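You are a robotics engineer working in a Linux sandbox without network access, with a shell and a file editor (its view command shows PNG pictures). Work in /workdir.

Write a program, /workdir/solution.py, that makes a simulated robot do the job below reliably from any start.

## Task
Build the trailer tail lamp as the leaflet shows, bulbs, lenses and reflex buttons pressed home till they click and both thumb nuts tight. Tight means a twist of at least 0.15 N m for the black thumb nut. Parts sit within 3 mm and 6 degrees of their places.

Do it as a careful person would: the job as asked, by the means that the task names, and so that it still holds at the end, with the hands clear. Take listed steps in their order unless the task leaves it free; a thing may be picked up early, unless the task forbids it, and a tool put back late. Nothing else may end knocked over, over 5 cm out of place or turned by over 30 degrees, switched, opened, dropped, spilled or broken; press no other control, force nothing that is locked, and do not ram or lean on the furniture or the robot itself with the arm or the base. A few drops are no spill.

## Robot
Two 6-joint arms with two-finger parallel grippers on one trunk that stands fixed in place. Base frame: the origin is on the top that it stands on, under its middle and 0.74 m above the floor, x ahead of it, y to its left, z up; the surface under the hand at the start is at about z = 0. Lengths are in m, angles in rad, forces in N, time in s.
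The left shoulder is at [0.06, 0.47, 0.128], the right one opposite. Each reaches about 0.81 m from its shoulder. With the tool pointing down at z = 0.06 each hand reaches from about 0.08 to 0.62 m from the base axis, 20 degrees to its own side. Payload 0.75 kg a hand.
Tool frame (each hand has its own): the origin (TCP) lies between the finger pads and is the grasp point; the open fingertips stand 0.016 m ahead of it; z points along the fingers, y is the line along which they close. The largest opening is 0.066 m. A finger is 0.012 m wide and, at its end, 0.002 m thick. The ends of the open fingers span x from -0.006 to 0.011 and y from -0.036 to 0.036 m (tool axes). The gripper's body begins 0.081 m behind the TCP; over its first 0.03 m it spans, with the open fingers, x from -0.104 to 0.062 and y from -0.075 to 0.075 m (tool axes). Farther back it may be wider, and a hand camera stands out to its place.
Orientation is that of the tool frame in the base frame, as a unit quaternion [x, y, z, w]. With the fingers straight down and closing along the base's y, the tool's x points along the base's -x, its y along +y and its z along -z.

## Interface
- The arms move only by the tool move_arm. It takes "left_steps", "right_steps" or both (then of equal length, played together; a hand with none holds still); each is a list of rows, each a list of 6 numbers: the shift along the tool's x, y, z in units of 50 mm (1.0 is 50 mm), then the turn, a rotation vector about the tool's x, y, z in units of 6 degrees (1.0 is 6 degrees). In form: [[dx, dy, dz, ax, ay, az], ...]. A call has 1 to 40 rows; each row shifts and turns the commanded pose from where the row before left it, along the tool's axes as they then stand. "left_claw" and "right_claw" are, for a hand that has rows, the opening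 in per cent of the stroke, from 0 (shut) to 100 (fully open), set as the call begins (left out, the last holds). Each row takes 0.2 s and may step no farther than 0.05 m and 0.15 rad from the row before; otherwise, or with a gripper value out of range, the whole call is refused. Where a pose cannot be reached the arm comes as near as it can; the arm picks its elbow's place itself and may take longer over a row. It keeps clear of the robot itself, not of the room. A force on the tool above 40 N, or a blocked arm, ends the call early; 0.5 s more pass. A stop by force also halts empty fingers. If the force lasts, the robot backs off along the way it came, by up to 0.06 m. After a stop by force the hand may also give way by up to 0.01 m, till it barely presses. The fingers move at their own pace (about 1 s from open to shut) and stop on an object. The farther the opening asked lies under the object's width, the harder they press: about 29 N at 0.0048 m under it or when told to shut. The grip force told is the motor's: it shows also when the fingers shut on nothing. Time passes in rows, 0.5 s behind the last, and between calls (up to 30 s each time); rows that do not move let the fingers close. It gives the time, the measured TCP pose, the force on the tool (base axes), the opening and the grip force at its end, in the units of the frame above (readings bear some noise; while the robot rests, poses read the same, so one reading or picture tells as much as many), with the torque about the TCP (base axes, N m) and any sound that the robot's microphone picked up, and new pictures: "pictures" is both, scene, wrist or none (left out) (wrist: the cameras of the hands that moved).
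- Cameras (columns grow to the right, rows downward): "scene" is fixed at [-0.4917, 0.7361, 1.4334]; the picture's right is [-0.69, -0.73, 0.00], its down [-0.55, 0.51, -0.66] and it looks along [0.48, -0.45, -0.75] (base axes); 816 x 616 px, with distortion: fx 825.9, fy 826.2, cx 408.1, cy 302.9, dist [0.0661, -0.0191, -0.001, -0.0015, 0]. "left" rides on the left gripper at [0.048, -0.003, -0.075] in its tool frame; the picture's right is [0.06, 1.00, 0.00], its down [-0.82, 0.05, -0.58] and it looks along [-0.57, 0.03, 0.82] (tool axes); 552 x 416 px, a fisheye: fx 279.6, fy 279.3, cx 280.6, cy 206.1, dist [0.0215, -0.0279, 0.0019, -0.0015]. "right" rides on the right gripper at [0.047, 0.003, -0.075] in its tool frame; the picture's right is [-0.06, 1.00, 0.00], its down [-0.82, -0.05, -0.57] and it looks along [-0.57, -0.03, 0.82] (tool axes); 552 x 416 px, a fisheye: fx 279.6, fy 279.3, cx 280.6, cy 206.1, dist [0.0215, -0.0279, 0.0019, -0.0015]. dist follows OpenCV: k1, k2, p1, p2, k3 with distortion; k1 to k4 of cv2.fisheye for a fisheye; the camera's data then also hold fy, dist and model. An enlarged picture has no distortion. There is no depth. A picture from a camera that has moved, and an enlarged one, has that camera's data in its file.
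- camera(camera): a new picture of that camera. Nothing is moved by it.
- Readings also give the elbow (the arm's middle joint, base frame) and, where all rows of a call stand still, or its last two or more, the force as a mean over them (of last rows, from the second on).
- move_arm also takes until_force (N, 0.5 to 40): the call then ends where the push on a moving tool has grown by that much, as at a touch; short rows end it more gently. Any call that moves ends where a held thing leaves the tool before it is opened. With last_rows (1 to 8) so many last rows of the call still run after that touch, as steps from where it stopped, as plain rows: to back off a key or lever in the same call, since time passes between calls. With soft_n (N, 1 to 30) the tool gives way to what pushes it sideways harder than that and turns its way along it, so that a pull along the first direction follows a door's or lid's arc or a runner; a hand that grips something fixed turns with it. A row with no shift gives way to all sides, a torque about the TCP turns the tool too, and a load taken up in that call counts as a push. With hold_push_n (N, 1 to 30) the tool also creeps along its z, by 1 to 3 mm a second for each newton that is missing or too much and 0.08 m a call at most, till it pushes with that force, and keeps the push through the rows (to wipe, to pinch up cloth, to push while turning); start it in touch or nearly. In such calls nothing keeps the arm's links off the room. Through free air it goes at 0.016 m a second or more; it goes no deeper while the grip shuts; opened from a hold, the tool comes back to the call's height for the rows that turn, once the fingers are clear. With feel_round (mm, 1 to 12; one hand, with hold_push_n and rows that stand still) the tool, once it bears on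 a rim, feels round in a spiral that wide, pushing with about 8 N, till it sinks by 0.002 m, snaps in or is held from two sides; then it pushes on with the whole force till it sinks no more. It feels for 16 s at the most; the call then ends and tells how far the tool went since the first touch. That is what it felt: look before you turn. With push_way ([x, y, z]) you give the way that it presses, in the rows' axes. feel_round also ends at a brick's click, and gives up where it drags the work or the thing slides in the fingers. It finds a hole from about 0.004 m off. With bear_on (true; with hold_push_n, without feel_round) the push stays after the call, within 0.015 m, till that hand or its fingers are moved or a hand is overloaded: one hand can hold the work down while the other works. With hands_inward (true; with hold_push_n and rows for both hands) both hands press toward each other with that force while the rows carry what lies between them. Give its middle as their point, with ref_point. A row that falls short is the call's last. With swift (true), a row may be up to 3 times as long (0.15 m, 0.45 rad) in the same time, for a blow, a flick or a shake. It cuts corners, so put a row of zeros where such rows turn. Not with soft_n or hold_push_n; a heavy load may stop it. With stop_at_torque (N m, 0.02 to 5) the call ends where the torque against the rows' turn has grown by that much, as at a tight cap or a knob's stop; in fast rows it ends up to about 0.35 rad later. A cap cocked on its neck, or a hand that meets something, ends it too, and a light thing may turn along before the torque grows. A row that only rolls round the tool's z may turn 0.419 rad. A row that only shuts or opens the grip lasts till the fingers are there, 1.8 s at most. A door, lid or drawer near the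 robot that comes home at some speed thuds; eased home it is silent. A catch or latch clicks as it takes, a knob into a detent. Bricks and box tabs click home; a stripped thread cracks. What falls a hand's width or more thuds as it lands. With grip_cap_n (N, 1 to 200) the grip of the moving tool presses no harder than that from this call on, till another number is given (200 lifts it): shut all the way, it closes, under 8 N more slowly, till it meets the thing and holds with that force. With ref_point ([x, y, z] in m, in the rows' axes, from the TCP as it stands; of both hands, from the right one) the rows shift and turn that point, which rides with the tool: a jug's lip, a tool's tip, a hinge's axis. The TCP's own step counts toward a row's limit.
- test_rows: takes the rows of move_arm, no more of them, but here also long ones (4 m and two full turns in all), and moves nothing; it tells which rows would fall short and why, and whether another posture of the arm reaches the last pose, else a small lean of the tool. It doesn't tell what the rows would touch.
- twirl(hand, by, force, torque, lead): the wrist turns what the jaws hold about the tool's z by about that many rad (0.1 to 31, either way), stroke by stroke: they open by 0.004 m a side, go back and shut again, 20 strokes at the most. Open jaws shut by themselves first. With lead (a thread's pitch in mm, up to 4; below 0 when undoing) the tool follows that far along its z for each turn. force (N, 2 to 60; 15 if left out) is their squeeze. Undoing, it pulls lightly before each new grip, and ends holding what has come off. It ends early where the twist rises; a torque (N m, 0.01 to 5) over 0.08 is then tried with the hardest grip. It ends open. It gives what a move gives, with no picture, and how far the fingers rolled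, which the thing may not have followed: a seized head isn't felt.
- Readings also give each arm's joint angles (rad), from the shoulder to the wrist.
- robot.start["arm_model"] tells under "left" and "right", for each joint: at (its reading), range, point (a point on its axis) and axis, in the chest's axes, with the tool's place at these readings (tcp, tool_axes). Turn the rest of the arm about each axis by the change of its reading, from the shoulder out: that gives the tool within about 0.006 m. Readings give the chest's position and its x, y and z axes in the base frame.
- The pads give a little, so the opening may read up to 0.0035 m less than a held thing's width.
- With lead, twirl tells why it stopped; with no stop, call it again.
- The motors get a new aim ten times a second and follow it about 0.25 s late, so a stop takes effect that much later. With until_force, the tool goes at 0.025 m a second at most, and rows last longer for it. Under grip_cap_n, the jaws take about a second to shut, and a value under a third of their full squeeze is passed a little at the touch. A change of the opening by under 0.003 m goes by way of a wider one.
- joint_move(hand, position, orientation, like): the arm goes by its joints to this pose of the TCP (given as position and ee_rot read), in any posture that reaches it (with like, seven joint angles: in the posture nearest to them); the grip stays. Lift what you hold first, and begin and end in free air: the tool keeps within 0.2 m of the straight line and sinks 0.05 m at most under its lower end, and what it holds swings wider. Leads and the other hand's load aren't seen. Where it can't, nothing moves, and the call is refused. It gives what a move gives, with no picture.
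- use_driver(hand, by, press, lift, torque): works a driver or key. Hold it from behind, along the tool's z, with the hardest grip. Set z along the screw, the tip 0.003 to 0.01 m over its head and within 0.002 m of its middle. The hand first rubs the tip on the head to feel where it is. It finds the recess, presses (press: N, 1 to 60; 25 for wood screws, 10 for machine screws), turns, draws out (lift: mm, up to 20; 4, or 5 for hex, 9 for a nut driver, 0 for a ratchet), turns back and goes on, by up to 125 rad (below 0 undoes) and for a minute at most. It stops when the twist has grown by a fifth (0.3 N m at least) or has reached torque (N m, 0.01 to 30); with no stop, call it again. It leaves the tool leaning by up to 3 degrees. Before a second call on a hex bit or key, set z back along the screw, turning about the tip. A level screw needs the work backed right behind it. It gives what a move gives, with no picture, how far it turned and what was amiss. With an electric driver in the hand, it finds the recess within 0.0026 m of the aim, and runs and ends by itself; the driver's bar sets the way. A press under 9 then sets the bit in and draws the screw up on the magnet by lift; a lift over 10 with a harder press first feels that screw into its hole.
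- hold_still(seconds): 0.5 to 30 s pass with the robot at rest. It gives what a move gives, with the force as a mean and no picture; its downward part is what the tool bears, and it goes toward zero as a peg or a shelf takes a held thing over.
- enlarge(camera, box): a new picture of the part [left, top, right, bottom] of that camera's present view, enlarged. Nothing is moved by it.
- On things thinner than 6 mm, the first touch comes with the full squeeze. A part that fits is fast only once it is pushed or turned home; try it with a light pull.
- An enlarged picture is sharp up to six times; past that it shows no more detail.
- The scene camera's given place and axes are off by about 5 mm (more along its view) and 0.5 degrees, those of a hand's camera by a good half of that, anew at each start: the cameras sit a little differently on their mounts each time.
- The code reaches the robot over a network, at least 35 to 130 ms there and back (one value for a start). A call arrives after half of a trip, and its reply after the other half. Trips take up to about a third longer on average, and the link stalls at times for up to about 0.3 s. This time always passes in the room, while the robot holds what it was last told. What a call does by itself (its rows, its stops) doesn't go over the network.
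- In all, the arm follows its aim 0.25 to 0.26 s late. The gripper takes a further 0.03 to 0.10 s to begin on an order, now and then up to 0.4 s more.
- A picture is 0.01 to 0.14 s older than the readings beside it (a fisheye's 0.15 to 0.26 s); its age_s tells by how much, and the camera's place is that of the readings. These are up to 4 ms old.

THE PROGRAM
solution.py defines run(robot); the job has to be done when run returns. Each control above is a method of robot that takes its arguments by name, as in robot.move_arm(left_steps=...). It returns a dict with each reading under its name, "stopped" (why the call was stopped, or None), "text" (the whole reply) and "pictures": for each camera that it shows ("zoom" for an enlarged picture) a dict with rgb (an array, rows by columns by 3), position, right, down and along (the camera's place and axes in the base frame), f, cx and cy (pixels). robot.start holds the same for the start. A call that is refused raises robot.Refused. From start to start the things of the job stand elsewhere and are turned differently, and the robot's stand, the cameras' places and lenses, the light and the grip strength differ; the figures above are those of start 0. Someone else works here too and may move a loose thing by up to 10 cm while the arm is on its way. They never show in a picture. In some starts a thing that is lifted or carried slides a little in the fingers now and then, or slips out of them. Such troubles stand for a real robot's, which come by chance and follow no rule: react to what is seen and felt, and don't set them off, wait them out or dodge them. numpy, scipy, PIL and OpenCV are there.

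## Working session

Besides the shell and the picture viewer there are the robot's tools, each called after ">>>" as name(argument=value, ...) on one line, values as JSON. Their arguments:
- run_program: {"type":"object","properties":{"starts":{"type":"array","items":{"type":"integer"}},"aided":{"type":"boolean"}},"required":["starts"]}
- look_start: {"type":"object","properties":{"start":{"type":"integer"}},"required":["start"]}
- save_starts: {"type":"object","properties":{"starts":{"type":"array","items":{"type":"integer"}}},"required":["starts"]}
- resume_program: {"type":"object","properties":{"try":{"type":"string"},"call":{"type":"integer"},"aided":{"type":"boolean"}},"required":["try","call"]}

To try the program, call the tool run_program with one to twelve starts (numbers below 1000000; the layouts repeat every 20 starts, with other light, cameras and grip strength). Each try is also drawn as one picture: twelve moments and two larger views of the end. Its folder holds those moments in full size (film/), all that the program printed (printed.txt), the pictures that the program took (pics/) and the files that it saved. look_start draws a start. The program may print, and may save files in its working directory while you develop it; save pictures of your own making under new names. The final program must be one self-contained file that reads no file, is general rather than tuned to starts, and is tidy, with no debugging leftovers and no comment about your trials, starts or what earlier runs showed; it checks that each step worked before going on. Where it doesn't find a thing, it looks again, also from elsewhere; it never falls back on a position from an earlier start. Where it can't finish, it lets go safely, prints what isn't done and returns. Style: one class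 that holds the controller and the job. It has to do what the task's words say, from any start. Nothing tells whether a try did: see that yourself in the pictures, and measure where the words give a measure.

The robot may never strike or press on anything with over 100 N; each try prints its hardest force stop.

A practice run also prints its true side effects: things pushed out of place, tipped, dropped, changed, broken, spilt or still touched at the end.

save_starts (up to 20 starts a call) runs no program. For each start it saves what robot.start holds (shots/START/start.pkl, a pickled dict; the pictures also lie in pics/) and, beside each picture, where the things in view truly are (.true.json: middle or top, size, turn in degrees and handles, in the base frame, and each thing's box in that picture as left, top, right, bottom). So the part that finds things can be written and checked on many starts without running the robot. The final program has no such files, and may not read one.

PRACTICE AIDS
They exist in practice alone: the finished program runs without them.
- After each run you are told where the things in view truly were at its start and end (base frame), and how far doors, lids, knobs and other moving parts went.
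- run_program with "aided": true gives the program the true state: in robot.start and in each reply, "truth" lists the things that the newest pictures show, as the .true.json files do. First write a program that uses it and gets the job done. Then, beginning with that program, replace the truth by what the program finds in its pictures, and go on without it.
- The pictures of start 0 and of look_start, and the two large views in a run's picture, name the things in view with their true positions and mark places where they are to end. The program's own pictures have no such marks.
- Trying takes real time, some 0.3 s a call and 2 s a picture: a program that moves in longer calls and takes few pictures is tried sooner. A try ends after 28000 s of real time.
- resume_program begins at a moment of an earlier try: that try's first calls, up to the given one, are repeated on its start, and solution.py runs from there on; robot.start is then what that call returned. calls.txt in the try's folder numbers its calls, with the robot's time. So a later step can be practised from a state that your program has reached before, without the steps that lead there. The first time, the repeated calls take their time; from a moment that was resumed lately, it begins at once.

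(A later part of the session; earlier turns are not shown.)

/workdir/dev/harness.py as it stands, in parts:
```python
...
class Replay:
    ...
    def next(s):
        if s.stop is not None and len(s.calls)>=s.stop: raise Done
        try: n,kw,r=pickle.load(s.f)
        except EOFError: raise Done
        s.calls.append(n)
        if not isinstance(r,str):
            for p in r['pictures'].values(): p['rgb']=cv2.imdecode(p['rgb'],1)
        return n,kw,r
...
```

```bash
cd /workdir && cat src/80_act.py src/90_tail.py; cat dev/tracer.py exp/w.py dev/harness.py dev/n1.py dev/z.py
```

```text
    # ------------------------------------------------------------------ handling parts

    def lower(self, arm, tool, heights, way=UP):
        """Glides toward a pose by these stages, unless it is held up. Returns the height it is left at."""
        correction = np.zeros(3)
        for height in heights:
            self.glide(arm, self.shifted(tool, height * way + correction))
            miss = self.difference(self.tool_at(arm), tool)[:3]
            if miss @ way - height > 0.0042 and height < 0.03:
                break
        return miss @ way

    def check_hold(self, arm):
        """Makes sure that a part that the arm carries is still between its fingers."""
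        thing = arm.held
        if thing:
            thing.pose = self.tool_at(arm) @ arm.grip
            if self.opening(arm) < 0.4 * STEPS[thing.kind].width:
                arm.held = None
                self.forget(thing)
                raise LookupError(f"the {thing.kind} has slipped out of the fingers")

    def check_grip(self, arm):
        """Measures how a held part lies between the fingers."""
        self.check_hold(arm)
        thing, tool = arm.held, self.tool_at(arm)
        if thing.kind == "bezel":
            view, turns = self.look(arm), (0.01, 0.05, 0.03)
        else:
            view, turns = self.look(arm, self.middle_of(thing), 0.015 + 0.7 * STEPS[thing.kind].width), (0.01, 0.1, 0.01)
        fits = [self.fit(Record(kind=thing.kind, colour=thing.colour, pose=self.shifted(thing.pose, slide * tool[:3, 2])),
                         [view], (0.003, 0.002, 0.0014, 0.001, 0.0007, 0.0007),
                         self.prior((0.002, 0.0003, 0.002), turns, tool[:3, :3])) for slide in (0.0, 0.004, -0.004, 0.008)]
        best = max(fits, key=lambda fit: fit.edges + 0.03 * (fit is fits[0]))
        if best.edges > 0.45:
            thing.pose, arm.grip = best.pose, np.linalg.inv(tool) @ best.pose

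    def pick(self, move):
        """Takes a part up, after a last look from just above it."""
        arm, thing, step = move.arm, move.thing, STEPS[move.thing.kind]
        way = self.unit(UP - move.pick[2, 1] * move.pick[:3, 1])
        self.travel(arm, self.shifted(move.pick, 0.07 * way), self.gap_for(thing.kind))
        self.lower(arm, move.pick, (0.047, 0.037), way)
        grip = np.linalg.inv(move.pick) @ thing.pose
        view = self.look(arm) if thing.kind == "bezel" else self.look(arm, self.middle_of(thing), 0.04)
        self.fit(thing, [view], (0.003, 0.002, 0.001, 0.0007, 0.0007), self.prior((0.002, 0.002, 0.0007), [0.015] * 3))
        if thing.score < 0.45:
            self.forget(thing)
            raise LookupError(f"the {thing.kind} is no longer where it was")
        tool = thing.pose @ np.linalg.inv(grip)
        height = self.lower(arm, tool, (0.022, 0.009, 0.0), way)
        if height > 0.002:
            height = self.lower(arm, tool, (-0.0005,), way)
        if height < 0.004:
            self.set_fingers(arm, 0.0, 6)
        if abs(self.opening(arm) - step.width + 0.001) > 0.003 or height >= 0.004:
            self.let_go(arm, thing.kind, way)
            self.forget(thing)
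            raise LookupError(f"the fingers have missed the {thing.kind}")
        grip = np.linalg.inv(self.tool_at(arm)) @ thing.pose
        squared = self.turn((np.arcsin(grip[1, 2]) * self.unit(np.cross((0, 1, 0), grip[:3, 2])))) @ grip[:3, :3]
        pads = self.apply(grip, step.hold * UP) * (1, 0, 1)
        arm.held, arm.grip = thing, self.pose(squared, pads - step.hold * squared[:, 2])
        self.glide(arm, self.shifted(self.tool_at(arm), 0.045 * way), 0.012)
        self.check_hold(arm)

    def let_go(self, arm, kind, way=UP):
        """Takes the load off the hand, opens it and draws it up."""
        self.glide(arm, self.tool_at(arm))
        self.set_fingers(arm, self.gap_for(kind), 3)
        arm.held = None
        self.glide(arm, self.shifted(self.tool_at(arm), 0.04 * way), 0.01)

    def aligned(self, arm, tool, end):
        """The tool pose nearest to this one that brings the held part to an end pose."""
        part = (tool @ arm.grip)[:3, :3]
        across = np.cross(part[:, 2], end[:3, 2])
        part = self.turn(np.arctan2(np.linalg.norm(across), part[:, 2] @ end[:3, 2]) * self.unit(across)) @ part
        if arm.held.kind == "bezel":
            part = end[:3, :3] @ self.turn(np.pi * (part[:, 0] @ end[:3, 0] < 0) * UP)
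        return self.pose(part, end[:3, 3]) @ np.linalg.inv(arm.grip)

    def set_down(self, move):
        """Stands or lays the held part on the table."""
        arm, thing = move.arm, move.arm.held
        self.travel(arm, self.shifted(move.put, 0.07 * UP))
        self.check_grip(arm)
        tool = self.aligned(arm, move.put, move.end)
        self.lower(arm, tool, (0.04, 0.02, 0.007, -0.0015))
        self.check_hold(arm)
        self.let_go(arm, thing.kind)

    def clicked(self):
        return any("snap" in sound or "click" in sound for sound in self.sounds)

    def press(self, arm, tool, depths):
        """Pushes down past a pose, deeper and deeper, till a click is heard."""
        for depth in depths:
            if self.clicked() or self.reply[arm.name + "_wrist_force"][2] > 30.0:
                break
            self.glide(arm, self.shifted(tool, -depth * UP), 0.003)
        return self.clicked()

    def push_home(self, arm, thing, tool):
        """Presses a part that sits in its slot with the tips of the shut fingers."""
        top = self.apply(self.seat(thing.slot), 2 * self.shapes[thing.kind].middle)
        tips = [tool[:3, :3] @ (x, 0.0, 0.016) for x in (-0.0017, 0.0085)]
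        tool = self.pose(tool[:3, :3], top - np.mean(tips, axis=0) + abs(tips[0][2] - tips[1][2]) / 2 * UP)
        self.glide(arm, self.shifted(tool, 0.03 * UP))
        self.set_fingers(arm, 0.0, 5)
        self.lower(arm, tool, (0.018, 0.008, 0.0))
        self.press(arm, tool, np.arange(0.003, 0.017, 0.0025))
        self.glide(arm, self.shifted(tool, 0.03 * UP))

    def insert(self, move):
        """Brings the held part into its slot and home. Tells whether it went in."""
        arm, thing, step = move.arm, move.thing, STEPS[move.thing.kind]
        entry = step.entry - step.home
        for aside in np.vstack([np.zeros((2, 3)), self.circle(0.0012, 0.0, 4)]):
            self.sight_lamp(arm, move.put)
            self.check_grip(arm)
            tool = self.shifted(self.aligned(arm, move.put, self.seat(move.slot)), aside)
            self.glide(arm, self.shifted(tool, (0.092 - step.home) * UP), 0.02)
            above = [height for height in (entry + 0.026, entry + 0.013, entry + 0.004) if height < 0.09 - step.home]
            self.sounds = []
            height = self.lower(arm, tool, above + list(np.arange(entry - 0.005, 0.001, -0.006)) + [-0.002])
            self.check_hold(arm)
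            if height < 0.0035:
                break
            self.glide(arm, self.shifted(tool, (entry + 0.025) * UP))
        else:
            return False
        if step.clicks:
            self.press(arm, tool, (0.004, 0.006, 0.008))
        self.let_go(arm, thing.kind)
        thing.slot, thing.pose = move.slot, self.seat(move.slot)
        if step.clicks and not self.clicked():
            self.push_home(arm, thing, tool)
        thing.done = thing.kind != "nut" and (self.clicked() or not step.clicks)
        return True

    # ------------------------------------------------------------------ the thumb nuts

    def roll(self, arm, angle, pace, gap, wait, **options):
        """Sets the fingers, waits so many rows for them, and rolls the hand about its axis."""
        angles = np.linspace(0.0, angle, int(abs(angle) / pace) + 2)[1:]
        aims = [arm.aim] * wait + [arm.aim @ self.pose(self.turn(part * UP)) for part in angles]
        return self.play(arm, aims, gap, **options)

    def tighten(self, nut):
        """Runs a nut down its stud by short strokes that keep the fingers off the lens, till it is tight."""
        arm, swing, gap = self.nearest_arm(nut.pose[:3, 3]), 1.1, STEPS["nut"].width + 0.006

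        def over_nut(foot):
            yaw = np.arctan2(*self.housing.pose[1::-1, 0]) - self.side(arm) * np.pi / 2 + swing / 2
            return self.downward(self.apply(self.housing.pose, (*STUDS[nut.slot[1]], foot + 0.020)), yaw)

        self.sight_lamp(arm, over_nut(0.0))
        self.set_fingers(arm, gap + 0.003, 1)
        self.lower(arm, over_nut(STEPS["nut"].home), (0.05, 0.033, 0.02, 0.008, 0.0))
        for stroke in range(60):
            if stroke < 6:
                self.set_fingers(arm, 0.0, 3)
                self.glide(arm, self.shifted(self.tool_at(arm), -0.0015 * UP))
            whole = self.roll(arm, swing, 0.16, 0.0, 3 * (stroke >= 6), stop_at_torque=0.2)
            twist = self.reply[arm.name + "_torque"][2]
            if not whole or abs(self.opening(arm) - STEPS["nut"].width) > 0.004:
                nut.done = twist > 0.19
                break
            now = self.tool_at(arm)
            self.glide(arm, now)
            self.roll(arm, -swing, 0.3, gap, 2)
            height = over_nut(max(STEPS["nut"].home - 0.00016 * stroke, 0.0422))[2, 3] - self.tool_at(arm)[2, 3]
            if abs(height) > 0.0018:
                self.glide(arm, self.shifted(self.tool_at(arm), height * UP))
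        self.let_go(arm, "nut")

    # ------------------------------------------------------------------ the job

    def open_slots(self):
        """The slots that are not done yet, in the leaflet's order."""
        done = [thing.slot for thing in self.things if thing.slot and thing.done]
        return [(kind, name) for kind, step in STEPS.items() for name in step.places if (kind, name) not in done]

    def next_move(self, slots):
        """The best move toward filling one of these slots."""
        pairs = [(thing, slot) for thing in self.things for slot in slots
                 if thing.kind == slot[0] and not thing.slot and (thing.colour == slot[1] or thing.kind not in ("bulb", "lens"))]
        pairs.sort(key=lambda pair: (min(self.direct_move(*pair).cost, 10.0),
                                     np.linalg.norm(pair[0].pose[:3, 3] - self.seat(pair[1])[:3, 3])))
        for thing, slot in pairs:
            if not self.measure(self.nearest_arm(thing.pose[:3, 3]), thing):
                self.forget(thing)
                raise LookupError(f"the {thing.kind} is no longer where it was")
            move = self.plan(thing, slot)
            if move:
                return move
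        raise RuntimeError(f"no {slots[0][0]} can be taken")

    def advance(self):
        """Does the next thing that the job needs."""
        if self.missing():
            self.search()
        slots = self.open_slots()
        slots = [slot for slot in slots if slot[0] == slots[0][0]]
        for thing in self.things:
            if thing.slot in slots:
                if thing.kind == "nut":
                    return self.tighten(thing)
                raise RuntimeError(f"the {thing.kind} does not click")
        move = self.next_move(slots)
        self.pick(move)
        if not move.slot:
            self.set_down(move)
        elif not self.insert(move):
            raise RuntimeError(f"the {move.thing.kind} does not go in")

    def run(self):
        try:
            self.get_bearings()
            for _ in range(60):
                if not self.open_slots():
                    break
                try:
                    self.advance()
                except LookupError as trouble:
                    print(f"Trying again: {trouble}.")
        except RuntimeError as trouble:
            print(f"Giving up: {trouble}.")
        for arm in self.arms:
            if not arm.parked:
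                self.park(arm)
        print("Not done:", self.open_slots())


def run(robot):
    LampBuilder(robot).run()
"dev wrapper: prints what the builder does, and saves checkpoints"
import sys,time,pickle,os
import numpy as np
from types import SimpleNamespace as Record
from harness import *
def fmt(v): return '['+' '.join('%.1f'%x for x in v)+']'
def traced(cls):
    class T(cls):
        def n(s): return s.n0+len(s.robot.calls)
        def say(s,*a): print(s.n(),*a,flush=True)
        def nm(s,t): return '%s/%s'%(t.kind,t.colour)
        def where(s,t): return fmt(s.middle_of(t)*1000)+' t%.0f'%np.degrees(np.arccos(np.clip(t.pose[2,2],-1,1)))
        def checkpoint(s):
            d={k:v for k,v in s.__dict__.items() if k not in('robot','shapes','get_bearings','checkpoint')}
            for a in s.arms: a.lens=Record(focus=a.lens.focus,middle=a.lens.middle,dist=a.lens.dist,rgb=np.zeros(a.lens.rgb.shape[:2]+(0,)))
            pickle.dump((s.robot.start['arm_model'],d),open('ck%d.pkl'%s.n(),'wb'))
        def advance(s):
            s.checkpoint(); s.say('== advance',s.open_slots()[0],'t=%.0f'%s.reply['time_s'],'real %.0f'%(time.time()-s.t0)); return super().advance()
        def call(s,c,**k):
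            r=super().call(c,**k)
            if r.get('heard'): s.say('  HEARD',r['heard'])
            if r.get('stopped'): s.say('  STOPPED',r['stopped'][:150])
            if c=='move_arm' and 'out of reach' in r['text']: s.say('  SHORT',[l for l in r['text'].split('\n') if 'out of reach' in l][0][:200])
            return r
        def take_stock(s,views,*a):
            n=list(s.things); super().take_stock(views,*a)
            s.say('stock',len(views),'views;',', '.join('%s %s %.2f'%(s.nm(t),s.where(t),t.score) for t in s.things if not any(t is u for u in n)),'; missing',s.missing())
        def identify(s,*a):
            s.last=super().identify(*a); return s.last
        def inspect(s,arm,p,sorts,spread):
            r=super().inspect(arm,p,sorts,spread); t=s.last; s.say('  inspect',arm.name,fmt(p*1000),'->',s.nm(t),s.where(t),'%.2f'%t.score,'' if r else 'REJECTED'); return r
        def plan(s,t,slot):
            m=super().plan(t,slot)
            if m is None: s.say('  NO PLAN',s.nm(t),slot); return m
            f=lambda T:'lean %.0f roll %.0f str %.3f'%(np.degrees(np.arccos(-T[2,2])),np.degrees(s.bearing(T,s.shoulder(m.arm))[1]),s.stretch(m.arm,T))
            s.say('  plan',s.nm(t),slot[1],m.arm.name,'%.1f'%m.cost,f(m.pick),'->','SEAT' if m.slot else 'spot '+fmt(m.end[:3,3]*1000)+' t%.0f'%np.degrees(np.arccos(m.end[2,2])),f(m.put)); return m
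        def pick(s,m):
            p=s.middle_of(m.thing); s.picking=(m.thing,p)
            super().pick(m); s.say('  picked, opening',s.opening(m.arm))
        def lower(s,arm,tool,heights,*a,**k):
            if getattr(s,'picking',None) and heights[0]<0.03:
                t,p=s.picking; s.picking=None; s.say('  last look',fmt((s.middle_of(t)-p)*1000),'%.2f'%t.score)
            s.stages=[]; s.goal=tool
            try: r=super().lower(arm,tool,heights,*a,**k)
            finally: st,s.stages=s.stages,None
            s.say('  lower',' '.join(st)); return r
        def press(s,arm,tool,depths):
            s.stages=[]; s.goal=tool
            r=super().press(arm,tool,depths); st,s.stages=s.stages,None
            if st: s.say('  press',' '.join(st),r)
            return r
        def glide(s,arm,tool,*a,**k):
            r=super().glide(arm,tool,*a,**k)
            if getattr(s,'stages',None) is not None:
                d=s.difference(s.tool_at(arm),s.goal)*1000; s.stages.append('%.0f:(%.1f %.1f %.1f F%.0f)'%((tool[2,3]-s.goal[2,3])*1000,*d[:3],s.reply[arm.name+'_wrist_force'][2]))
            return r
        def fit(s,*a):
            r=super().fit(*a); s.fits=getattr(s,'fits',[])[-5:]+[r]; return r
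        def check_grip(s,arm):
            g=arm.grip; super().check_grip(arm); h=np.array([0,0,STEPS[arm.held.kind].hold])
            s.say('  grip',fmt(s.apply(g,h)*1000),'moved',fmt((s.apply(arm.grip,h)-s.apply(g,h))*1000),fmt(np.degrees(s.difference(arm.grip,g)[3:])),' '.join('%.2f'%f.edges for f in s.fits[-4:]))
        def sight_lamp(s,arm,tool):
            n=s.n(); super().sight_lamp(arm,tool); d=s.difference(s.housing.pose,np.eye(4)); s.say('  lamp',fmt(d[:3]*1000),'yaw %.2f'%np.degrees(d[5]),'%.2f'%s.housing.score)
        def roll(s,arm,angle,*a,**k):
            q=arm.q[5]; r=super().roll(arm,angle,*a,**k)
            if angle>0: s.say('  roll %.2f'%(arm.q[5]-q),fmt(s.tool_at(arm)[:3,3]*1000),'F',fmt(s.reply[arm.name+'_wrist_force']),'T',s.reply[arm.name+'_torque'][2],s.opening(arm))
            return r
    global STEPS
    STEPS=cls.run.__globals__['STEPS']
    return T
def start(cls,robot,resume=None):
    T=traced(cls)
    if resume is None:
        b=T(Rec(robot)); b.n0=0
    else:
        run,n=resume; model,d=pickle.load(open(f'/workdir/runs/{run}/ck{n}.pkl','rb'))
        b=T(Record(start=pickle.load(open(f'/workdir/runs/{run}/start.pkl','rb')))); st=b.robot.start
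        b.__dict__.update(d); b.robot=Rec(robot); b.robot.start=st; b.n0=n; b.get_bearings=lambda:None
        b.checkpoint=lambda:None if b.n()==n else T.checkpoint(b)
    pickle.dump(b.robot.start,open('start.pkl','wb'))
    b.t0=time.time(); return b
def run(robot):
    import tracer; tracer.start(LampBuilder,robot).run()
import sys,time,pickle,copy,os
import numpy as np, cv2
cv2.setNumThreads(1)
np.set_printoptions(linewidth=200,suppress=True,precision=2)
class Rec:
    "records every call and reply, so that a try can be replayed offline"
    def __init__(s,robot): s.r=robot; s.start=robot.start; s.Refused=robot.Refused; s.calls=[]; s.f=open('calls.pkl','wb'); pickle.dump(robot.start,s.f)
    def __getattr__(s,name):
        def call(**kw):
            try: r=getattr(s.r,name)(**kw)
            except s.Refused as e:
                pickle.dump((name,kw,str(e)),s.f); s.calls.append(name); raise
            k=dict(r); k['pictures']={a:{**p,'rgb':cv2.imencode('.png',p['rgb'])[1]} for a,p in (r.get('pictures') or {}).items()}
            pickle.dump((name,kw,k),s.f); s.f.flush(); s.calls.append(name); return r
        return call
class Done(BaseException): pass
class Replay:
    class Refused(Exception): pass
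    def __init__(s,run,stop=None): s.f=open(run+'/calls.pkl','rb'); s.start=pickle.load(s.f); s.calls=[]; s.stop=stop
    def next(s):
        if s.stop is not None and len(s.calls)>=s.stop: raise Done
        try: n,kw,r=pickle.load(s.f)
        except EOFError: raise Done
        s.calls.append(n)
        if not isinstance(r,str):
            for p in r['pictures'].values(): p['rgb']=cv2.imdecode(p['rgb'],1)
        return n,kw,r
    def __getattr__(s,name):
        def call(**kw):
            n,k,r=s.next()
            if n!=name: print('replay diverged at',len(s.calls),n,name); raise Done
            if isinstance(r,str): raise s.Refused(r)
            return r
        return call
import json
def save(b,tag=''):
    "the builder's state, named by the count of calls so far"
    r=b.robot; n=getattr(b,'n0',0)+len(r.calls); d={k:v for k,v in b.__dict__.items() if k!='robot' and not callable(v)}
    pickle.dump(d,open(f'ck{n}.pkl','wb')); print('checkpoint',n,tag)
def restore(cls,robot,run,n):
    b=cls.__new__(cls); b.__dict__.update(pickle.load(open(f'/workdir/runs/{run}/ck{n}.pkl','rb'))); b.robot=Rec(robot); b.n0=n; return b
def truth(s=None):
    if s is None: s=os.getcwd()
    if isinstance(s,str): s=int(s.rstrip('/').split('start')[-1].split('_')[0])
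    s%=20
    d=json.load(open(f'/workdir/shots/{s}/pics/000_scene.true.json'))['things']
    for c in ('left','right'):
        for t in json.load(open(f'/workdir/shots/{s}/pics/000_{c}.true.json'))['things']:
            if not any(t['centre']==u['centre'] for u in d): d.append(t)
    H=np.array([t['centre'] for t in d if 'housing' in t['name']][0])*[1,1,0]
    for t in d: t['c']=np.array(t['centre'])-H
    return d
from harness import *
R=Replay(sys.argv[1]); a,z=int(sys.argv[2]),int(sys.argv[3]); names=sys.argv[4].split(','); hand=sys.argv[5]; last=None
try:
  while 1:
    n,k,r=R.next(); i=len(R.calls)
    if isinstance(r,str) or i<a: continue
    if i>z: break
    L=r.get('truth') or []; L=L['things'] if isinstance(L,dict) else L
    s=' '.join('%s%s y%.0f t%d'%(t['name'][:3]+t['name'].split()[-1][:3],[round(1000*c) for c in t['centre']],t['yaw'],t['tilt']) for t in L if any(x in t['name'] for x in names))
    q=r.get(hand+'_joint angles',[0]*7)
    if s!=last or 'stop_at' in str(k): print(i,n[:4],len(k.get(hand+'_steps',[])),k.get(hand+'_claw'),'q6 %.3f'%q[6],r.get(hand+'_torque',[0,0,0])[2],s,r.get('heard') or '')
    last=s
except Done: pass
import sys; sys.path.insert(0,'/workdir/dev')
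from harness import *; from mont import mont
R=Replay(sys.argv[1]); ims=[]; lab=[]; a=int(sys.argv[2]) if len(sys.argv)>2 else 0; z=int(sys.argv[3]) if len(sys.argv)>3 else 9999
try:
  while 1:
    n,k,r=R.next()
    if isinstance(r,str) or not a<=len(R.calls)<=z: continue
    for p in r['pictures'].values(): ims.append(p['rgb']); lab.append(len(R.calls))
    if 'click' in r['text'] or 'sound' in r['text']: print(len(R.calls),[l for l in r['text'].split('\n') if 'click' in l or 'sound' in l], [k for k in r if 'left' not in k and 'right' not in k])
except Done: pass
mont(ims[:30],'/workdir/pics/m.png',5 if len(ims)<=15 else 6,330 if len(ims)<=15 else 280,lab)
```

```bash
cd /workdir && ls runs | tail -8; cat dev/mont.py; cat dev/f1.py | head -50; tail -12 runs/025_start5/printed.txt | cut -c1-220; cd dev; python3 z.py ../runs/025_start5 180 280
```

```text
023_start31
023_start32
023_start33
023_start34
024_start5
025_start0
025_start3
025_start5
import cv2, numpy as np
def mont(ims,path,cols=4,size=400,labels=None,bgr=False):
    t=[]
    for i,im in enumerate(ims):
        im=np.ascontiguousarray(im if bgr else im[:,:,::-1]); s=size/im.shape[1]
        im=cv2.resize(im,None,fx=s,fy=s,interpolation=cv2.INTER_AREA if s<1 else cv2.INTER_CUBIC)
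        if labels: cv2.putText(im,str(labels[i]),(4,16),0,0.5,(0,255,255),1,cv2.LINE_AA)
        t.append(im)
    H=max(i.shape[0] for i in t)
    t=[np.pad(i,((0,H-i.shape[0]),(0,size-i.shape[1]),(0,0))) for i in t]
    while len(t)%cols: t.append(np.zeros_like(t[0]))
    cv2.imwrite(path,np.vstack([np.hstack(t[i:i+cols]) for i in range(0,len(t),cols)]))
from cache import *
def sort_of(t):
    n=t['name']; k=n.split()[-1]
    return k,{'bowl':None,'nut':'black','button':'red'}.get(k,'orange' if n[0] in 'ao' else 'red' if n[0]=='r' else 'white')
def overlay(b,v,th,crop=None):
    im=np.clip(v.image,0,255).astype(np.uint8).copy(); P=b.project(v,b.outline_of(th.kind,th.pose,v.camera[:3,3]).points)
    c=b.project(v,b.middle_of(th)); s=v.focus[0]/np.linalg.norm(b.middle_of(th)-v.camera[:3,3]); k=400/(s*(crop or 0.075))
    M=np.array([[k,0,200-k*c[0]],[0,k,200-k*c[1]]]); im=cv2.warpAffine(im,M,(400,400),flags=cv2.INTER_AREA if k<1 else cv2.INTER_CUBIC)
    for p in (P-c)*k+200: cv2.circle(im,(int(p[0]*16),int(p[1]*16)),18,(0,255,255),-1,cv2.LINE_AA,4)
    return im
if __name__=='__main__':
  ims=[];lab=[];out=[]; rng=np.random.default_rng(0)
  for r in RUNS:
    b=cached(r)
    for t,vs in closeups(b,r):
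        t0=time.time(); th=b.identify(t['c']+rng.normal(0,0.002,3),vs,[sort_of(t)],0.006,8)
        tilt=np.degrees(np.arccos(th.pose[2,2])); e=(b.middle_of(th)-t['c'])*1000; out.append((r,t,th))
        bad=abs(tilt-t['tilt'])>4 or np.abs(e).max()>2.5 or th.score<0.7
        if bad: print(r[-2:],t['name'],'tilt %d %.0f'%(t['tilt'],tilt),e,'edges %.2f paint %.2f'%(th.edges,th.paint),'%.1fs'%(time.time()-t0)); ims+=[overlay(b,v,th) for v in vs]; lab+=[r[-2:]]*len(vs)
  pickle.dump(out,open('dev/fits.pkl','wb'))
  for k in SECTIONS:
    E=np.array([np.r_[(b.middle_of(th)-t['c'])*1000,np.degrees(np.arccos(th.pose[2,2]))-t['tilt'],th.edges,th.paint] for r,t,th in out if th.kind==k]); print(k,np.median(E,0),E.std(0),E[:,4:].min(0))
  if ims: mont(ims[:36],'pics/m.png',6,280,lab)
242   grip [2.4 0.0 11.9] moved [-0.1 -0.0 0.0] [0.5 -0.6 -0.0] 0.81 0.83 0.81 0.58
249   HEARD snap
250   lower 46:(-0.3 -0.5 44.4 F4) 32:(-0.7 -0.7 31.1 F4) 23:(-1.0 -0.7 23.0 F3) 14:(-0.2 -0.1 13.8 F2) 8:(-0.4 -0.5 6.6 F2) 2:(-0.6 -0.8 0.9 F3) -2:(-0.8 -0.9 0.6 F8)
253 == advance ('lens', 'orange') t=334 real 372
257   inspect right [-65.6 -335.0 29.0] -> lens/white [-66.4 -334.7 32.2] t0 0.79 
257   plan lens/white white right 1.5 lean 5 roll 1 str 0.272 -> SEAT lean 5 roll 2 str 0.527
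260   lower 47:(0.6 -0.5 48.4 F4) 37:(-0.1 -0.4 38.4 F4)
261   last look [0.4 0.9 -1.4] 0.69
264   lower 22:(-0.0 -0.3 22.9 F3) 9:(-0.2 -0.3 10.5 F4) 0:(-0.4 0.2 1.3 F3)
266   picked, opening 0.0468
Giving up: the housing is not to be seen.
Not done: [('lens', 'orange'), ('lens', 'white'), ('bezel', 'middle'), ('nut', 'left'), ('nut', 'right'), ('button', 'left'), ('button', 'right')]
```

View /workdir/pics/m.png

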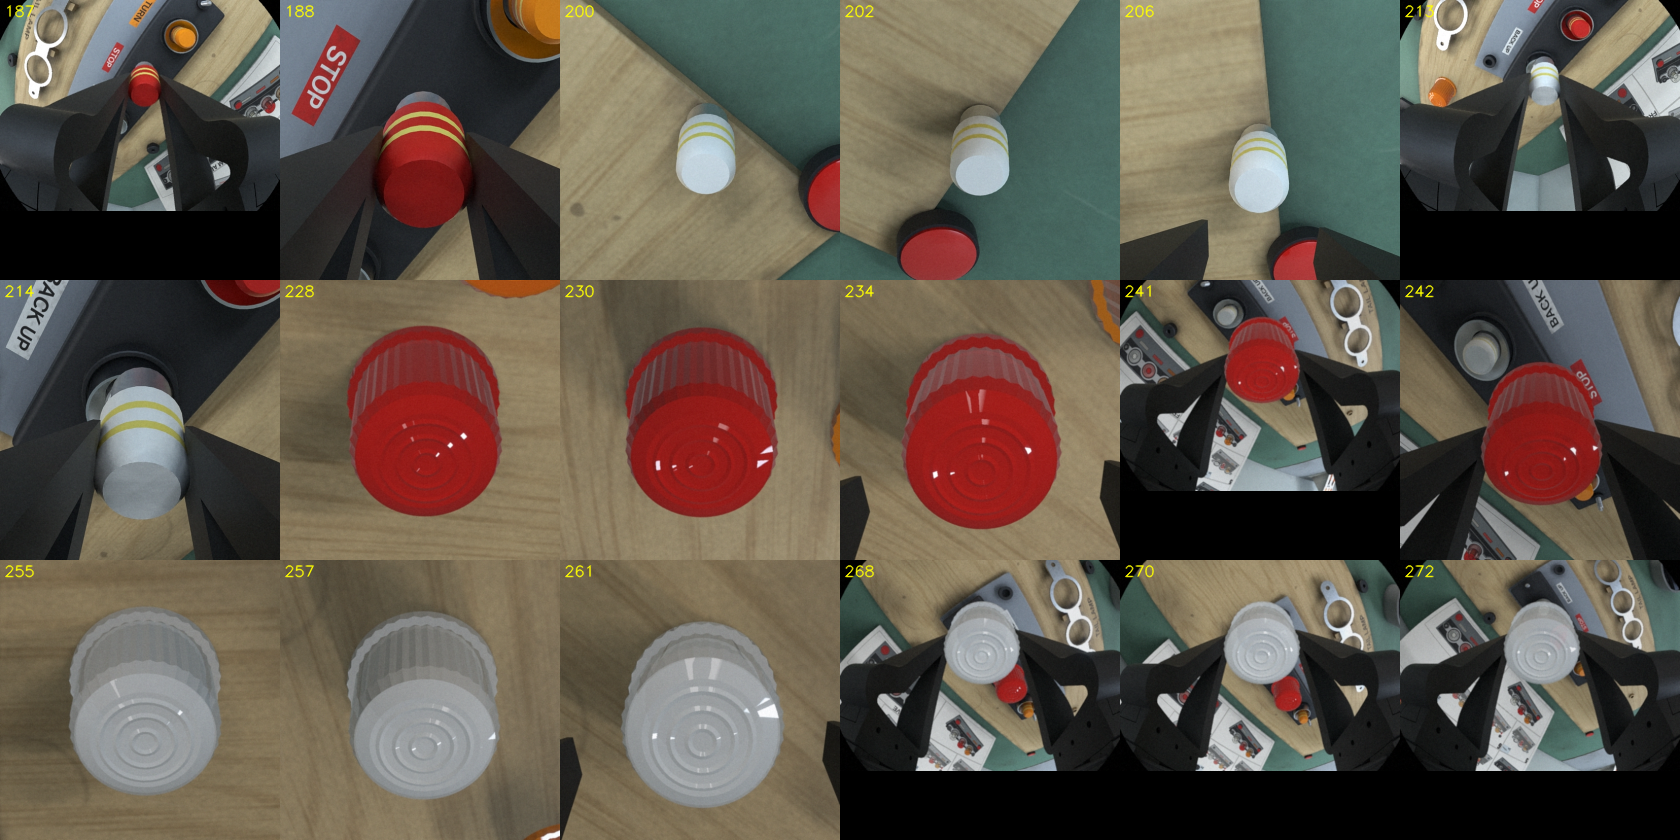

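```bash
cd /workdir && grep -n "" runs/025_start0/printed.txt | sed -n '/advance (.nut/,$p' | cut -c1-170 | awk 'NR<=135' | cut -d: -f2- | sed -n '14,135p'
```

```text
450   roll 1.09 [25.0 -120.1 66.1] F [-3.0 -1.8 2.1] T -0.01 0.0236
455   roll 1.09 [24.8 -120.1 66.0] F [1.6 1.0 3.1] T 0.01 0.0238
460   roll 1.09 [24.5 -120.8 65.9] F [-2.6 -1.3 5.5] T 0.05 0.0238
465   roll 1.09 [24.5 -120.9 65.9] F [1.0 1.1 8.8] T 0.03 0.0238
470   roll 1.09 [24.3 -120.9 66.0] F [0.0 0.8 8.2] T 0.05 0.0238
475   roll 1.08 [24.3 -120.9 66.0] F [0.1 0.4 7.7] T 0.08 0.0238
478   roll 1.08 [24.2 -121.0 66.5] F [-3.8 -2.3 0.1] T 0.04 0.0238
481   roll 1.07 [23.7 -121.4 66.8] F [-0.1 -0.9 1.6] T 0.05 0.0238
484   roll 1.08 [23.5 -121.4 67.2] F [-3.6 -2.7 0.7] T 0.07 0.0236
488   roll 1.09 [23.5 -121.3 65.1] F [-1.3 -1.1 4.1] T 0.03 0.0236
491   roll 1.08 [23.4 -121.0 65.3] F [-3.2 -3.9 0.3] T 0.04 0.0236
494   roll 1.08 [23.3 -121.2 65.5] F [0.6 1.1 2.0] T 0.05 0.0236
497   roll 1.08 [22.8 -121.6 66.0] F [-0.6 -0.6 0.8] T 0.04 0.0236
500   roll 1.09 [22.5 -121.6 66.2] F [-0.9 -1.3 0.0] T 0.07 0.0238
504   roll 1.09 [22.4 -121.6 65.2] F [-1.1 -0.6 4.4] T 0.03 0.0238
507   roll 1.08 [22.1 -121.6 65.6] F [-2.4 -0.2 0.2] T 0.09 0.0238
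510   roll 1.08 [21.8 -121.7 66.0] F [-0.8 0.3 2.5] T 0.02 0.0238
514   roll 1.09 [21.5 -121.8 64.3] F [-6.0 -3.5 3.4] T 0.03 0.0236
517   roll 1.08 [21.1 -122.4 64.8] F [-5.4 -3.6 0.3] T 0.04 0.0236
520   roll 1.08 [20.7 -122.4 65.3] F [-2.0 -1.2 0.6] T 0.04 0.0236
524   roll 1.09 [20.4 -122.8 64.7] F [-4.1 -2.6 8.1] T 0.09 0.0236
527   roll 1.08 [19.4 -123.6 65.3] F [-4.5 -4.2 0.0] T 0.04 0.0238
531   roll 1.10 [19.1 -124.1 64.2] F [-4.9 -2.9 8.8] T 0.07 0.0238
534   roll 1.08 [17.3 -125.0 65.1] F [-6.7 -4.2 1.1] T 0.07 0.0236
538   roll 1.09 [16.8 -125.7 64.7] F [-3.2 -1.7 11.4] T 0.05 0.0234
542   roll 1.09 [16.0 -126.8 64.0] F [-7.5 -3.1 8.0] T 0.09 0.0234
545   roll 1.07 [14.2 -129.5 64.9] F [-3.9 -4.9 4.8] T 0.11 0.0226
549   STOPPED stopped in row 7 (right hand): the held thing left the tool; the commanded pose is now the measured one
549   roll 0.49 [21.9 -140.3 61.6] F [-2.4 -2.0 -0.8] T -0.03 0.0
552 == advance ('nut', 'left') t=811 real 1076
558   lamp [-6.3 -2.4 0.1] yaw -3.04 0.50
564   lower 50:(-0.0 0.1 50.9 F1) 33:(0.1 0.2 34.1 F4) 20:(0.1 0.2 20.6 F5) 8:(-0.3 0.2 9.4 F4) 0:(0.2 0.2 0.9 F4)
567   roll 1.09 [12.3 -123.7 66.5] F [3.0 0.9 2.8] T 0.01 0.0238
572   roll 1.09 [12.3 -124.2 66.5] F [1.1 1.1 3.4] T 0.06 0.0238
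577   roll 1.09 [12.5 -124.5 66.3] F [-0.1 -0.9 7.1] T 0.07 0.0238
582   roll 1.09 [12.5 -124.7 66.2] F [1.4 0.6 11.2] T 0.04 0.0238
587   roll 1.09 [12.3 -124.9 66.3] F [-0.2 0.3 9.5] T 0.08 0.0238
592   roll 1.09 [12.4 -124.7 66.2] F [4.2 3.2 11.1] T 0.05 0.0238
595   roll 1.09 [12.3 -124.9 66.3] F [-3.2 -1.6 0.0] T 0.03 0.0238
598   roll 1.09 [12.4 -124.9 66.4] F [3.9 3.9 2.9] T 0.02 0.0236
601   HEARD pop
601   roll 1.08 [12.3 -125.0 66.5] F [-0.6 -0.3 0.6] T 0.12 0.0236
604   STOPPED stopped in row 6 (right hand): the torque grew by the amount asked; the commanded pose is now the measured one
604   roll 0.30 [12.5 -125.0 66.7] F [-3.1 -2.6 -0.2] T -0.2 0.0236
607 == advance ('nut', 'left') t=891 real 1265
611   lamp [-5.6 -1.8 -0.1] yaw -2.97 0.85
617   lower 50:(-0.9 -0.7 49.2 F2) 33:(0.4 0.3 34.4 F4) 20:(0.5 -0.1 21.3 F4) 8:(0.5 0.1 9.9 F3) 0:(0.6 0.2 1.3 F4)
620   STOPPED stopped in row 3 (right hand): the torque grew by the amount asked; the commanded pose is now the measured one
620   roll 0.27 [12.3 -123.1 65.9] F [-2.2 -1.8 -3.5] T -0.22 0.0236
623 == advance ('nut', 'left') t=910 real 1292
627   lamp [-5.6 -1.9 -0.1] yaw -3.02 0.87
633   lower 50:(0.1 -0.5 51.2 F4) 33:(0.6 0.6 34.4 F4) 20:(1.1 -0.5 21.1 F4) 8:(0.6 0.2 9.7 F3) 0:(0.3 -0.1 1.1 F5)
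636   STOPPED stopped in row 3 (right hand): the torque grew by the amount asked; the commanded pose is now the measured one
636   roll 0.29 [12.2 -123.1 65.4] F [-1.4 -1.8 -2.3] T -0.22 0.0236
639 == advance ('nut', 'left') t=928 real 1320
643   lamp [-6.6 -2.3 -0.2] yaw -2.65 0.88
649   lower 50:(0.0 0.1 50.9 F4) 33:(-0.1 0.1 34.4 F4) 20:(0.1 0.0 20.9 F3) 8:(0.4 0.3 9.5 F4) 0:(0.2 0.0 1.3 F4)
652   STOPPED stopped in row 3 (right hand): the torque grew by the amount asked; the commanded pose is now the measured one
652   roll 0.08 [12.0 -123.3 66.7] F [-3.0 -3.3 -3.5] T -0.13 0.0238
655 == advance ('nut', 'left') t=947 real 1342
659   lamp [-5.4 -2.4 -0.1] yaw -3.02 0.87
665   lower 50:(-0.3 0.1 51.3 F4) 33:(-0.1 -0.3 33.4 F3) 20:(0.3 -0.2 21.3 F4) 8:(0.4 -0.2 8.6 F3) 0:(0.2 -0.2 0.8 F3)
668   STOPPED stopped in row 3 (right hand): the torque grew by the amount asked; the commanded pose is now the measured one
668   roll 0.27 [12.6 -124.0 64.9] F [-2.8 -1.5 -3.3] T -0.19 0.0236
671 == advance ('nut', 'left') t=966 real 1366
675   lamp [-5.6 -1.9 -0.2] yaw -2.95 0.88
681   lower 50:(-0.3 -0.3 50.7 F4) 33:(0.2 0.7 34.6 F4) 20:(0.7 0.2 21.9 F3) 8:(0.6 0.6 9.1 F2) 0:(0.5 0.6 1.1 F3)
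684   STOPPED stopped in row 3 (right hand): the torque grew by the amount asked; the commanded pose is now the measured one
684   roll 0.24 [12.3 -122.9 65.5] F [-3.8 -1.9 -3.7] T -0.19 0.0236
687 == advance ('nut', 'left') t=985 real 1391
691   lamp [-5.7 -3.0 -0.4] yaw -2.96 0.85
697   lower 50:(1.0 -0.2 50.9 F4) 33:(0.3 0.6 34.1 F4) 20:(0.3 0.2 20.7 F4) 8:(0.1 0.1 8.8 F4) 0:(0.8 0.5 0.9 F3)
700   STOPPED stopped in row 3 (right hand): the torque grew by the amount asked; the commanded pose is now the measured one
700   roll 0.34 [12.7 -124.5 65.1] F [-2.1 -2.2 -2.9] T -0.21 0.0236
703 == advance ('nut', 'left') t=1004 real 1420
707   lamp [-5.4 -2.0 -0.2] yaw -3.02 0.87
713   lower 50:(0.4 -0.7 50.9 F4) 33:(0.5 0.6 34.2 F4) 20:(0.1 0.5 21.5 F4) 8:(0.5 0.2 9.6 F4) 0:(-0.1 0.1 1.3 F4)
716   STOPPED stopped in row 3 (right hand): the torque grew by the amount asked; the commanded pose is now the measured one
716   roll 0.26 [12.5 -122.7 66.4] F [-1.9 -1.1 -3.8] T -0.21 0.0236
719 == advance ('nut', 'left') t=1024 real 1450
723   lamp [-5.6 -1.8 -0.1] yaw -2.96 0.90
729   lower 50:(-0.4 -0.4 50.3 F3) 33:(-0.1 0.3 34.0 F4) 20:(-0.3 -0.2 21.3 F3) 8:(0.3 -0.1 9.7 F4) 0:(0.0 -0.0 1.3 F4)
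732   STOPPED stopped in row 3 (right hand): the torque grew by the amount asked; the commanded pose is now the measured one
732   roll 0.29 [12.2 -122.8 65.1] F [-3.1 -2.4 -4.0] T -0.18 0.0236
735 == advance ('nut', 'left') t=1043 real 1479
739   lamp [-5.6 -2.1 -0.2] yaw -2.99 0.89
745   lower 50:(0.1 -0.2 50.4 F4) 33:(-0.3 -0.0 34.3 F4) 20:(-0.4 -0.1 21.2 F3) 8:(0.5 0.7 9.7 F3) 0:(0.1 0.2 1.7 F4)
748   STOPPED stopped in row 3 (right hand): the torque grew by the amount asked; the commanded pose is now the measured one
748   roll 0.33 [12.1 -122.8 65.6] F [-1.6 -1.8 -4.6] T -0.22 0.0236
751 == advance ('nut', 'left') t=1062 real 1509
755   lamp [-5.7 -2.3 -0.3] yaw -2.99 0.87
761   lower 50:(-0.1 -0.5 50.6 F3) 33:(0.3 0.3 34.0 F4) 20:(0.4 0.7 21.2 F4) 8:(-0.2 0.2 9.0 F3) 0:(0.0 0.2 1.1 F3)
764   STOPPED stopped in row 3 (right hand): the torque grew by the amount asked; the commanded pose is now the measured one
764   roll 0.30 [12.3 -123.0 65.8] F [-2.5 -1.6 -3.2] T -0.21 0.0236
767 == advance ('nut', 'left') t=1082 real 1538
771   lamp [-5.6 -2.2 -0.2] yaw -3.00 0.91
777   lower 50:(0.3 -0.5 50.7 F4) 33:(0.6 0.5 33.8 F4) 20:(0.5 0.5 21.3 F3) 8:(0.0 -0.0 9.2 F4) 0:(0.6 0.7 1.0 F4)
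780   STOPPED stopped in row 3 (right hand): the torque grew by the amount asked; the commanded pose is now the measured one
780   roll 0.34 [12.5 -123.3 64.5] F [-2.0 -1.2 -3.6] T -0.18 0.0236
783 == advance ('nut', 'left') t=1101 real 1569
787   lamp [-5.8 -1.9 0.0] yaw -2.94 0.87
793   lower 50:(0.3 -0.0 50.2 F4) 33:(0.3 0.3 33.8 F4) 20:(0.8 0.9 21.5 F4) 8:(0.6 0.6 9.5 F4) 0:(0.5 0.4 1.2 F4)
796   STOPPED stopped in row 3 (right hand): the torque grew by the amount asked; the commanded pose is now the measured one
796   roll 0.24 [12.0 -122.8 65.2] F [-2.7 -2.1 -3.4] T -0.2 0.0236
799 == advance ('nut', 'left') t=1120 real 1596
803   lamp [-6.2 -2.2 -0.1] yaw -2.80 0.90
809   lower 50:(0.3 -0.5 50.8 F5) 33:(-0.2 -0.1 33.4 F3) 20:(-0.4 0.0 20.9 F4) 8:(0.5 0.5 9.4 F4) 0:(0.2 0.3 0.9 F4)
812   STOPPED stopped in row 3 (right hand): the torque grew by the amount asked; the commanded pose is now the measured one
812   roll 0.29 [12.1 -122.5 66.1] F [-1.4 -2.5 -3.3] T -0.18 0.0236
815 == advance ('nut', 'left') t=1139 real 1625
819   lamp [-5.6 -2.2 -0.2] yaw -3.00 0.87
825   lower 50:(0.2 -0.5 50.3 F4) 33:(0.1 0.2 34.2 F4) 20:(-0.0 0.2 21.4 F4) 8:(0.4 0.1 9.3 F4) 0:(0.2 0.1 1.8 F4)
828   STOPPED stopped in row 3 (right hand): the torque grew by the amount asked; the commanded pose is now the measured one
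828   roll 0.24 [12.5 -124.0 66.5] F [-2.1 -2.4 -3.2] T -0.2 0.0236
831 == advance ('nut', 'left') t=1159 real 1651
835   lamp [-5.8 -2.0 -0.2] yaw -3.00 0.88
841   lower 50:(-0.1 -0.4 50.8 F3) 33:(0.0 -0.1 34.1 F4) 20:(-0.2 -0.0 21.5 F5) 8:(0.1 -0.2 9.0 F4) 0:(0.6 0.3 1.4 F3)
844   STOPPED stopped in row 3 (right hand): the torque grew by the amount asked; the commanded pose is now the measured one
844   roll 0.32 [12.2 -123.3 65.9] F [-1.6 -1.5 -2.5] T -0.21 0.0236
847 == advance ('nut', 'left') t=1178 real 1672
851   lamp [-7.5 -3.5 -0.5] yaw -2.88 0.91
857   lower 50:(0.5 -0.5 51.4 F3) 33:(0.1 0.1 34.2 F4) 20:(-0.1 0.2 21.0 F3) 8:(-0.6 -0.3 9.1 F4) 0:(-0.0 0.3 1.4 F2)
```

```bash
cd /workdir/dev && cat > n2.py <<'E'
from harness import *
R=Replay(sys.argv[1]); a,z=int(sys.argv[2]),int(sys.argv[3])
try:
  while 1:
    n,k,r=R.next(); i=len(R.calls)
    if isinstance(r,str) or i<a: continue
    if i>z: break
    print('-----',i,n,{a:(b if 'steps' not in a else len(b)) for a,b in k.items()}); print(r['text'][:int(sys.argv[4])])
    L=r.get('truth') or []; L=L['things'] if isinstance(L,dict) else L
    print([(t['name'],[round(1000*c,1) for c in t['centre']],t['yaw'],t['tilt']) for t in L if any(x in t['name'] for x in ('nut','housing','lens','bezel'))])
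except Done: pass
E
python3 n2.py ../runs/025_start0 598 603 500
```

```text
----- 598 move_arm {'pictures': 'none', 'stop_at_torque': 0.2, 'right_claw': 0.0, 'right_steps': 10}
time_s: 876.2
left_position: [0.271, 0.4917, 0.1952]
left_ee_rot: [-0.004, 0.999, -0.021, -0.033]
left_wrist_force: [0.2, 0.9, 0.4]
left_torque: [0.01, 0.02, -0.02]
left_opening: 0.0276
left_grasp_force: 0.1
left_joint angles: [-0.134, -0.435, 0.0, 2.108, 0.033, 1.539, -0.127]
left_elbow: [-0.012, 0.4599, 0.4248]
right_position: [0.4128, -0.2144, 0.0654]
right_ee_rot: [-0.479, 0.878, -0.01, -0.006]
right_wrist_force: [3.9, 3.9, 2.9]
right_torque: [-0.17, 0.34, 0.02]
right_opening: 0.0236
right_g
[('lamp bezel', [418.0, -89.0, 39.0], -93.0, 0), ('amber lens', [422.0, -17.0, 55.0], 132.0, 0), ('red lens', [418.0, -89.0, 55.0], 151.0, 0), ('frosted white lens', [414.0, -161.0, 55.0], 104.0, 0), ('black thumb nut', [537.0, -137.0, 17.0], -7.0, 0), ('black thumb nut', [412.0, -210.0, 49.0], -162.0, 0), ('tail lamp housing', [394.0, -88.0, 32.0], -93.0, 0)]
----- 599 move_arm {'pictures': 'none', 'right_steps': 1}
time_s: 877.0
left_position: [0.271, 0.4917, 0.1952]
left_ee_rot: [-0.004, 0.999, -0.021, -0.033]
left_wrist_force: [-0.8, 0.7, 0.3]
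left_torque: [0.03, -0.02, -0.05]
left_opening: 0.0276
left_grasp_force: 0.0
left_joint angles: [-0.134, -0.435, 0.0, 2.108, 0.033, 1.539, -0.127]
left_elbow: [-0.012, 0.4599, 0.4248]
right_position: [0.4128, -0.2144, 0.0654]
right_ee_rot: [-0.478, 0.878, -0.01, -0.005]
right_wrist_force: [-0.6, 0.5, -0.6]
right_torque: [0.09, 0.13, 0.03]
right_opening: 0.0236
righ
[('lamp bezel', [418.0, -89.0, 39.0], -93.0, 0), ('amber lens', [422.0, -17.0, 55.0], 132.0, 0), ('red lens', [418.0, -89.0, 55.0], 151.0, 0), ('frosted white lens', [414.0, -161.0, 55.0], 104.0, 0), ('black thumb nut', [537.0, -137.0, 17.0], -7.0, 0), ('black thumb nut', [412.0, -210.0, 49.0], -163.0, 0), ('tail lamp housing', [394.0, -88.0, 32.0], -93.0, 0)]
----- 600 move_arm {'pictures': 'none', 'right_claw': 47.878787878787875, 'right_steps': 6}
time_s: 879.0
left_position: [0.271, 0.4917, 0.1952]
left_ee_rot: [-0.004, 0.999, -0.021, -0.033]
left_wrist_force: [0.6, 0.3, 0.2]
left_torque: [0.03, -0.02, -0.01]
left_opening: 0.0276
left_grasp_force: 0.2
left_joint angles: [-0.134, -0.435, 0.0, 2.108, 0.033, 1.539, -0.127]
left_elbow: [-0.012, 0.4599, 0.4248]
right_position: [0.4134, -0.2146, 0.0656]
right_ee_rot: [0.864, -0.503, 0.007, 0.009]
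right_wrist_force: [1.4, 0.7, -1.2]
right_torque: [-0.02, -0.03, 0.02]
right_opening: 0.0316
right
[('lamp bezel', [418.0, -89.0, 39.0], -93.0, 0), ('amber lens', [422.0, -17.0, 55.0], 132.0, 0), ('red lens', [418.0, -89.0, 55.0], 151.0, 0), ('frosted white lens', [414.0, -161.0, 55.0], 104.0, 0), ('black thumb nut', [537.0, -137.0, 17.0], -7.0, 0), ('black thumb nut', [412.0, -210.0, 49.0], -163.0, 0), ('tail lamp housing', [394.0, -88.0, 32.0], -93.0, 0)]
----- 601 move_arm {'pictures': 'none', 'stop_at_torque': 0.2, 'right_claw': 0.0, 'right_steps': 10}
time_s: 882.0
left_position: [0.271, 0.4917, 0.1952]
left_ee_rot: [-0.004, 0.999, -0.021, -0.033]
left_wrist_force: [0.5, -0.7, 0.4]
left_torque: [-0.02, 0.02, -0.01]
left_opening: 0.0276
left_grasp_force: 0.1
left_joint angles: [-0.134, -0.435, 0.0, 2.108, 0.033, 1.539, -0.127]
left_elbow: [-0.012, 0.4599, 0.4248]
right_position: [0.4127, -0.2145, 0.0655]
right_ee_rot: [-0.484, 0.875, -0.01, -0.005]
right_wrist_force: [-0.6, -0.3, 0.6]
right_torque: [0.0, 0.02, 0.12]
right_opening: 0.0236
right
[('lamp bezel', [418.0, -89.0, 39.0], -93.0, 0), ('amber lens', [422.0, -17.0, 55.0], 132.0, 0), ('red lens', [418.0, -89.0, 55.0], 151.0, 0), ('frosted white lens', [414.0, -161.0, 55.0], 104.0, 0), ('black thumb nut', [537.0, -137.0, 17.0], -7.0, 0), ('black thumb nut', [412.0, -210.0, 49.0], 134.0, 0), ('tail lamp housing', [394.0, -88.0, 32.0], -93.0, 0)]
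----- 602 move_arm {'pictures': 'none', 'right_steps': 1}
time_s: 882.8
left_position: [0.271, 0.4917, 0.1952]
left_ee_rot: [-0.004, 0.999, -0.021, -0.033]
left_wrist_force: [-0.6, 0.3, -0.1]
left_torque: [-0.01, -0.02, -0.02]
left_opening: 0.0276
left_grasp_force: 0.0
left_joint angles: [-0.134, -0.435, 0.0, 2.108, 0.033, 1.539, -0.127]
left_elbow: [-0.012, 0.4599, 0.4248]
right_position: [0.4127, -0.2145, 0.0655]
right_ee_rot: [-0.484, 0.875, -0.01, -0.005]
right_wrist_force: [1.4, 1.7, 0.5]
right_torque: [0.1, 0.1, -0.01]
right_opening: 0.0236
right
[('lamp bezel', [418.0, -89.0, 39.0], -93.0, 0), ('amber lens', [422.0, -17.0, 55.0], 132.0, 0), ('red lens', [418.0, -89.0, 55.0], 151.0, 0), ('frosted white lens', [414.0, -161.0, 55.0], 104.0, 0), ('black thumb nut', [537.0, -137.0, 17.0], -7.0, 0), ('black thumb nut', [412.0, -210.0, 49.0], 134.0, 0), ('tail lamp housing', [394.0, -88.0, 32.0], -93.0, 0)]
----- 603 move_arm {'pictures': 'none', 'right_claw': 47.878787878787875, 'right_steps': 6}
time_s: 884.8
left_position: [0.271, 0.4917, 0.1952]
left_ee_rot: [-0.004, 0.999, -0.021, -0.033]
left_wrist_force: [-0.5, -0.8, -0.5]
left_torque: [0.0, -0.03, 0.0]
left_opening: 0.0276
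left_grasp_force: 0.0
left_joint angles: [-0.134, -0.435, 0.0, 2.108, 0.033, 1.539, -0.127]
left_elbow: [-0.012, 0.4599, 0.4248]
right_position: [0.413, -0.2146, 0.0655]
right_ee_rot: [0.867, -0.498, 0.006, 0.01]
right_wrist_force: [1.7, 0.5, 0.2]
right_torque: [-0.1, 0.17, -0.04]
right_opening: 0.0316
right_gra
[('lamp bezel', [418.0, -89.0, 39.0], -93.0, 0), ('amber lens', [422.0, -17.0, 55.0], 132.0, 0), ('red lens', [418.0, -89.0, 55.0], 151.0, 0), ('frosted white lens', [414.0, -161.0, 55.0], 104.0, 0), ('black thumb nut', [537.0, -137.0, 17.0], -7.0, 0), ('black thumb nut', [412.0, -210.0, 49.0], 134.0, 0), ('tail lamp housing', [394.0, -88.0, 32.0], -93.0, 0)]
```

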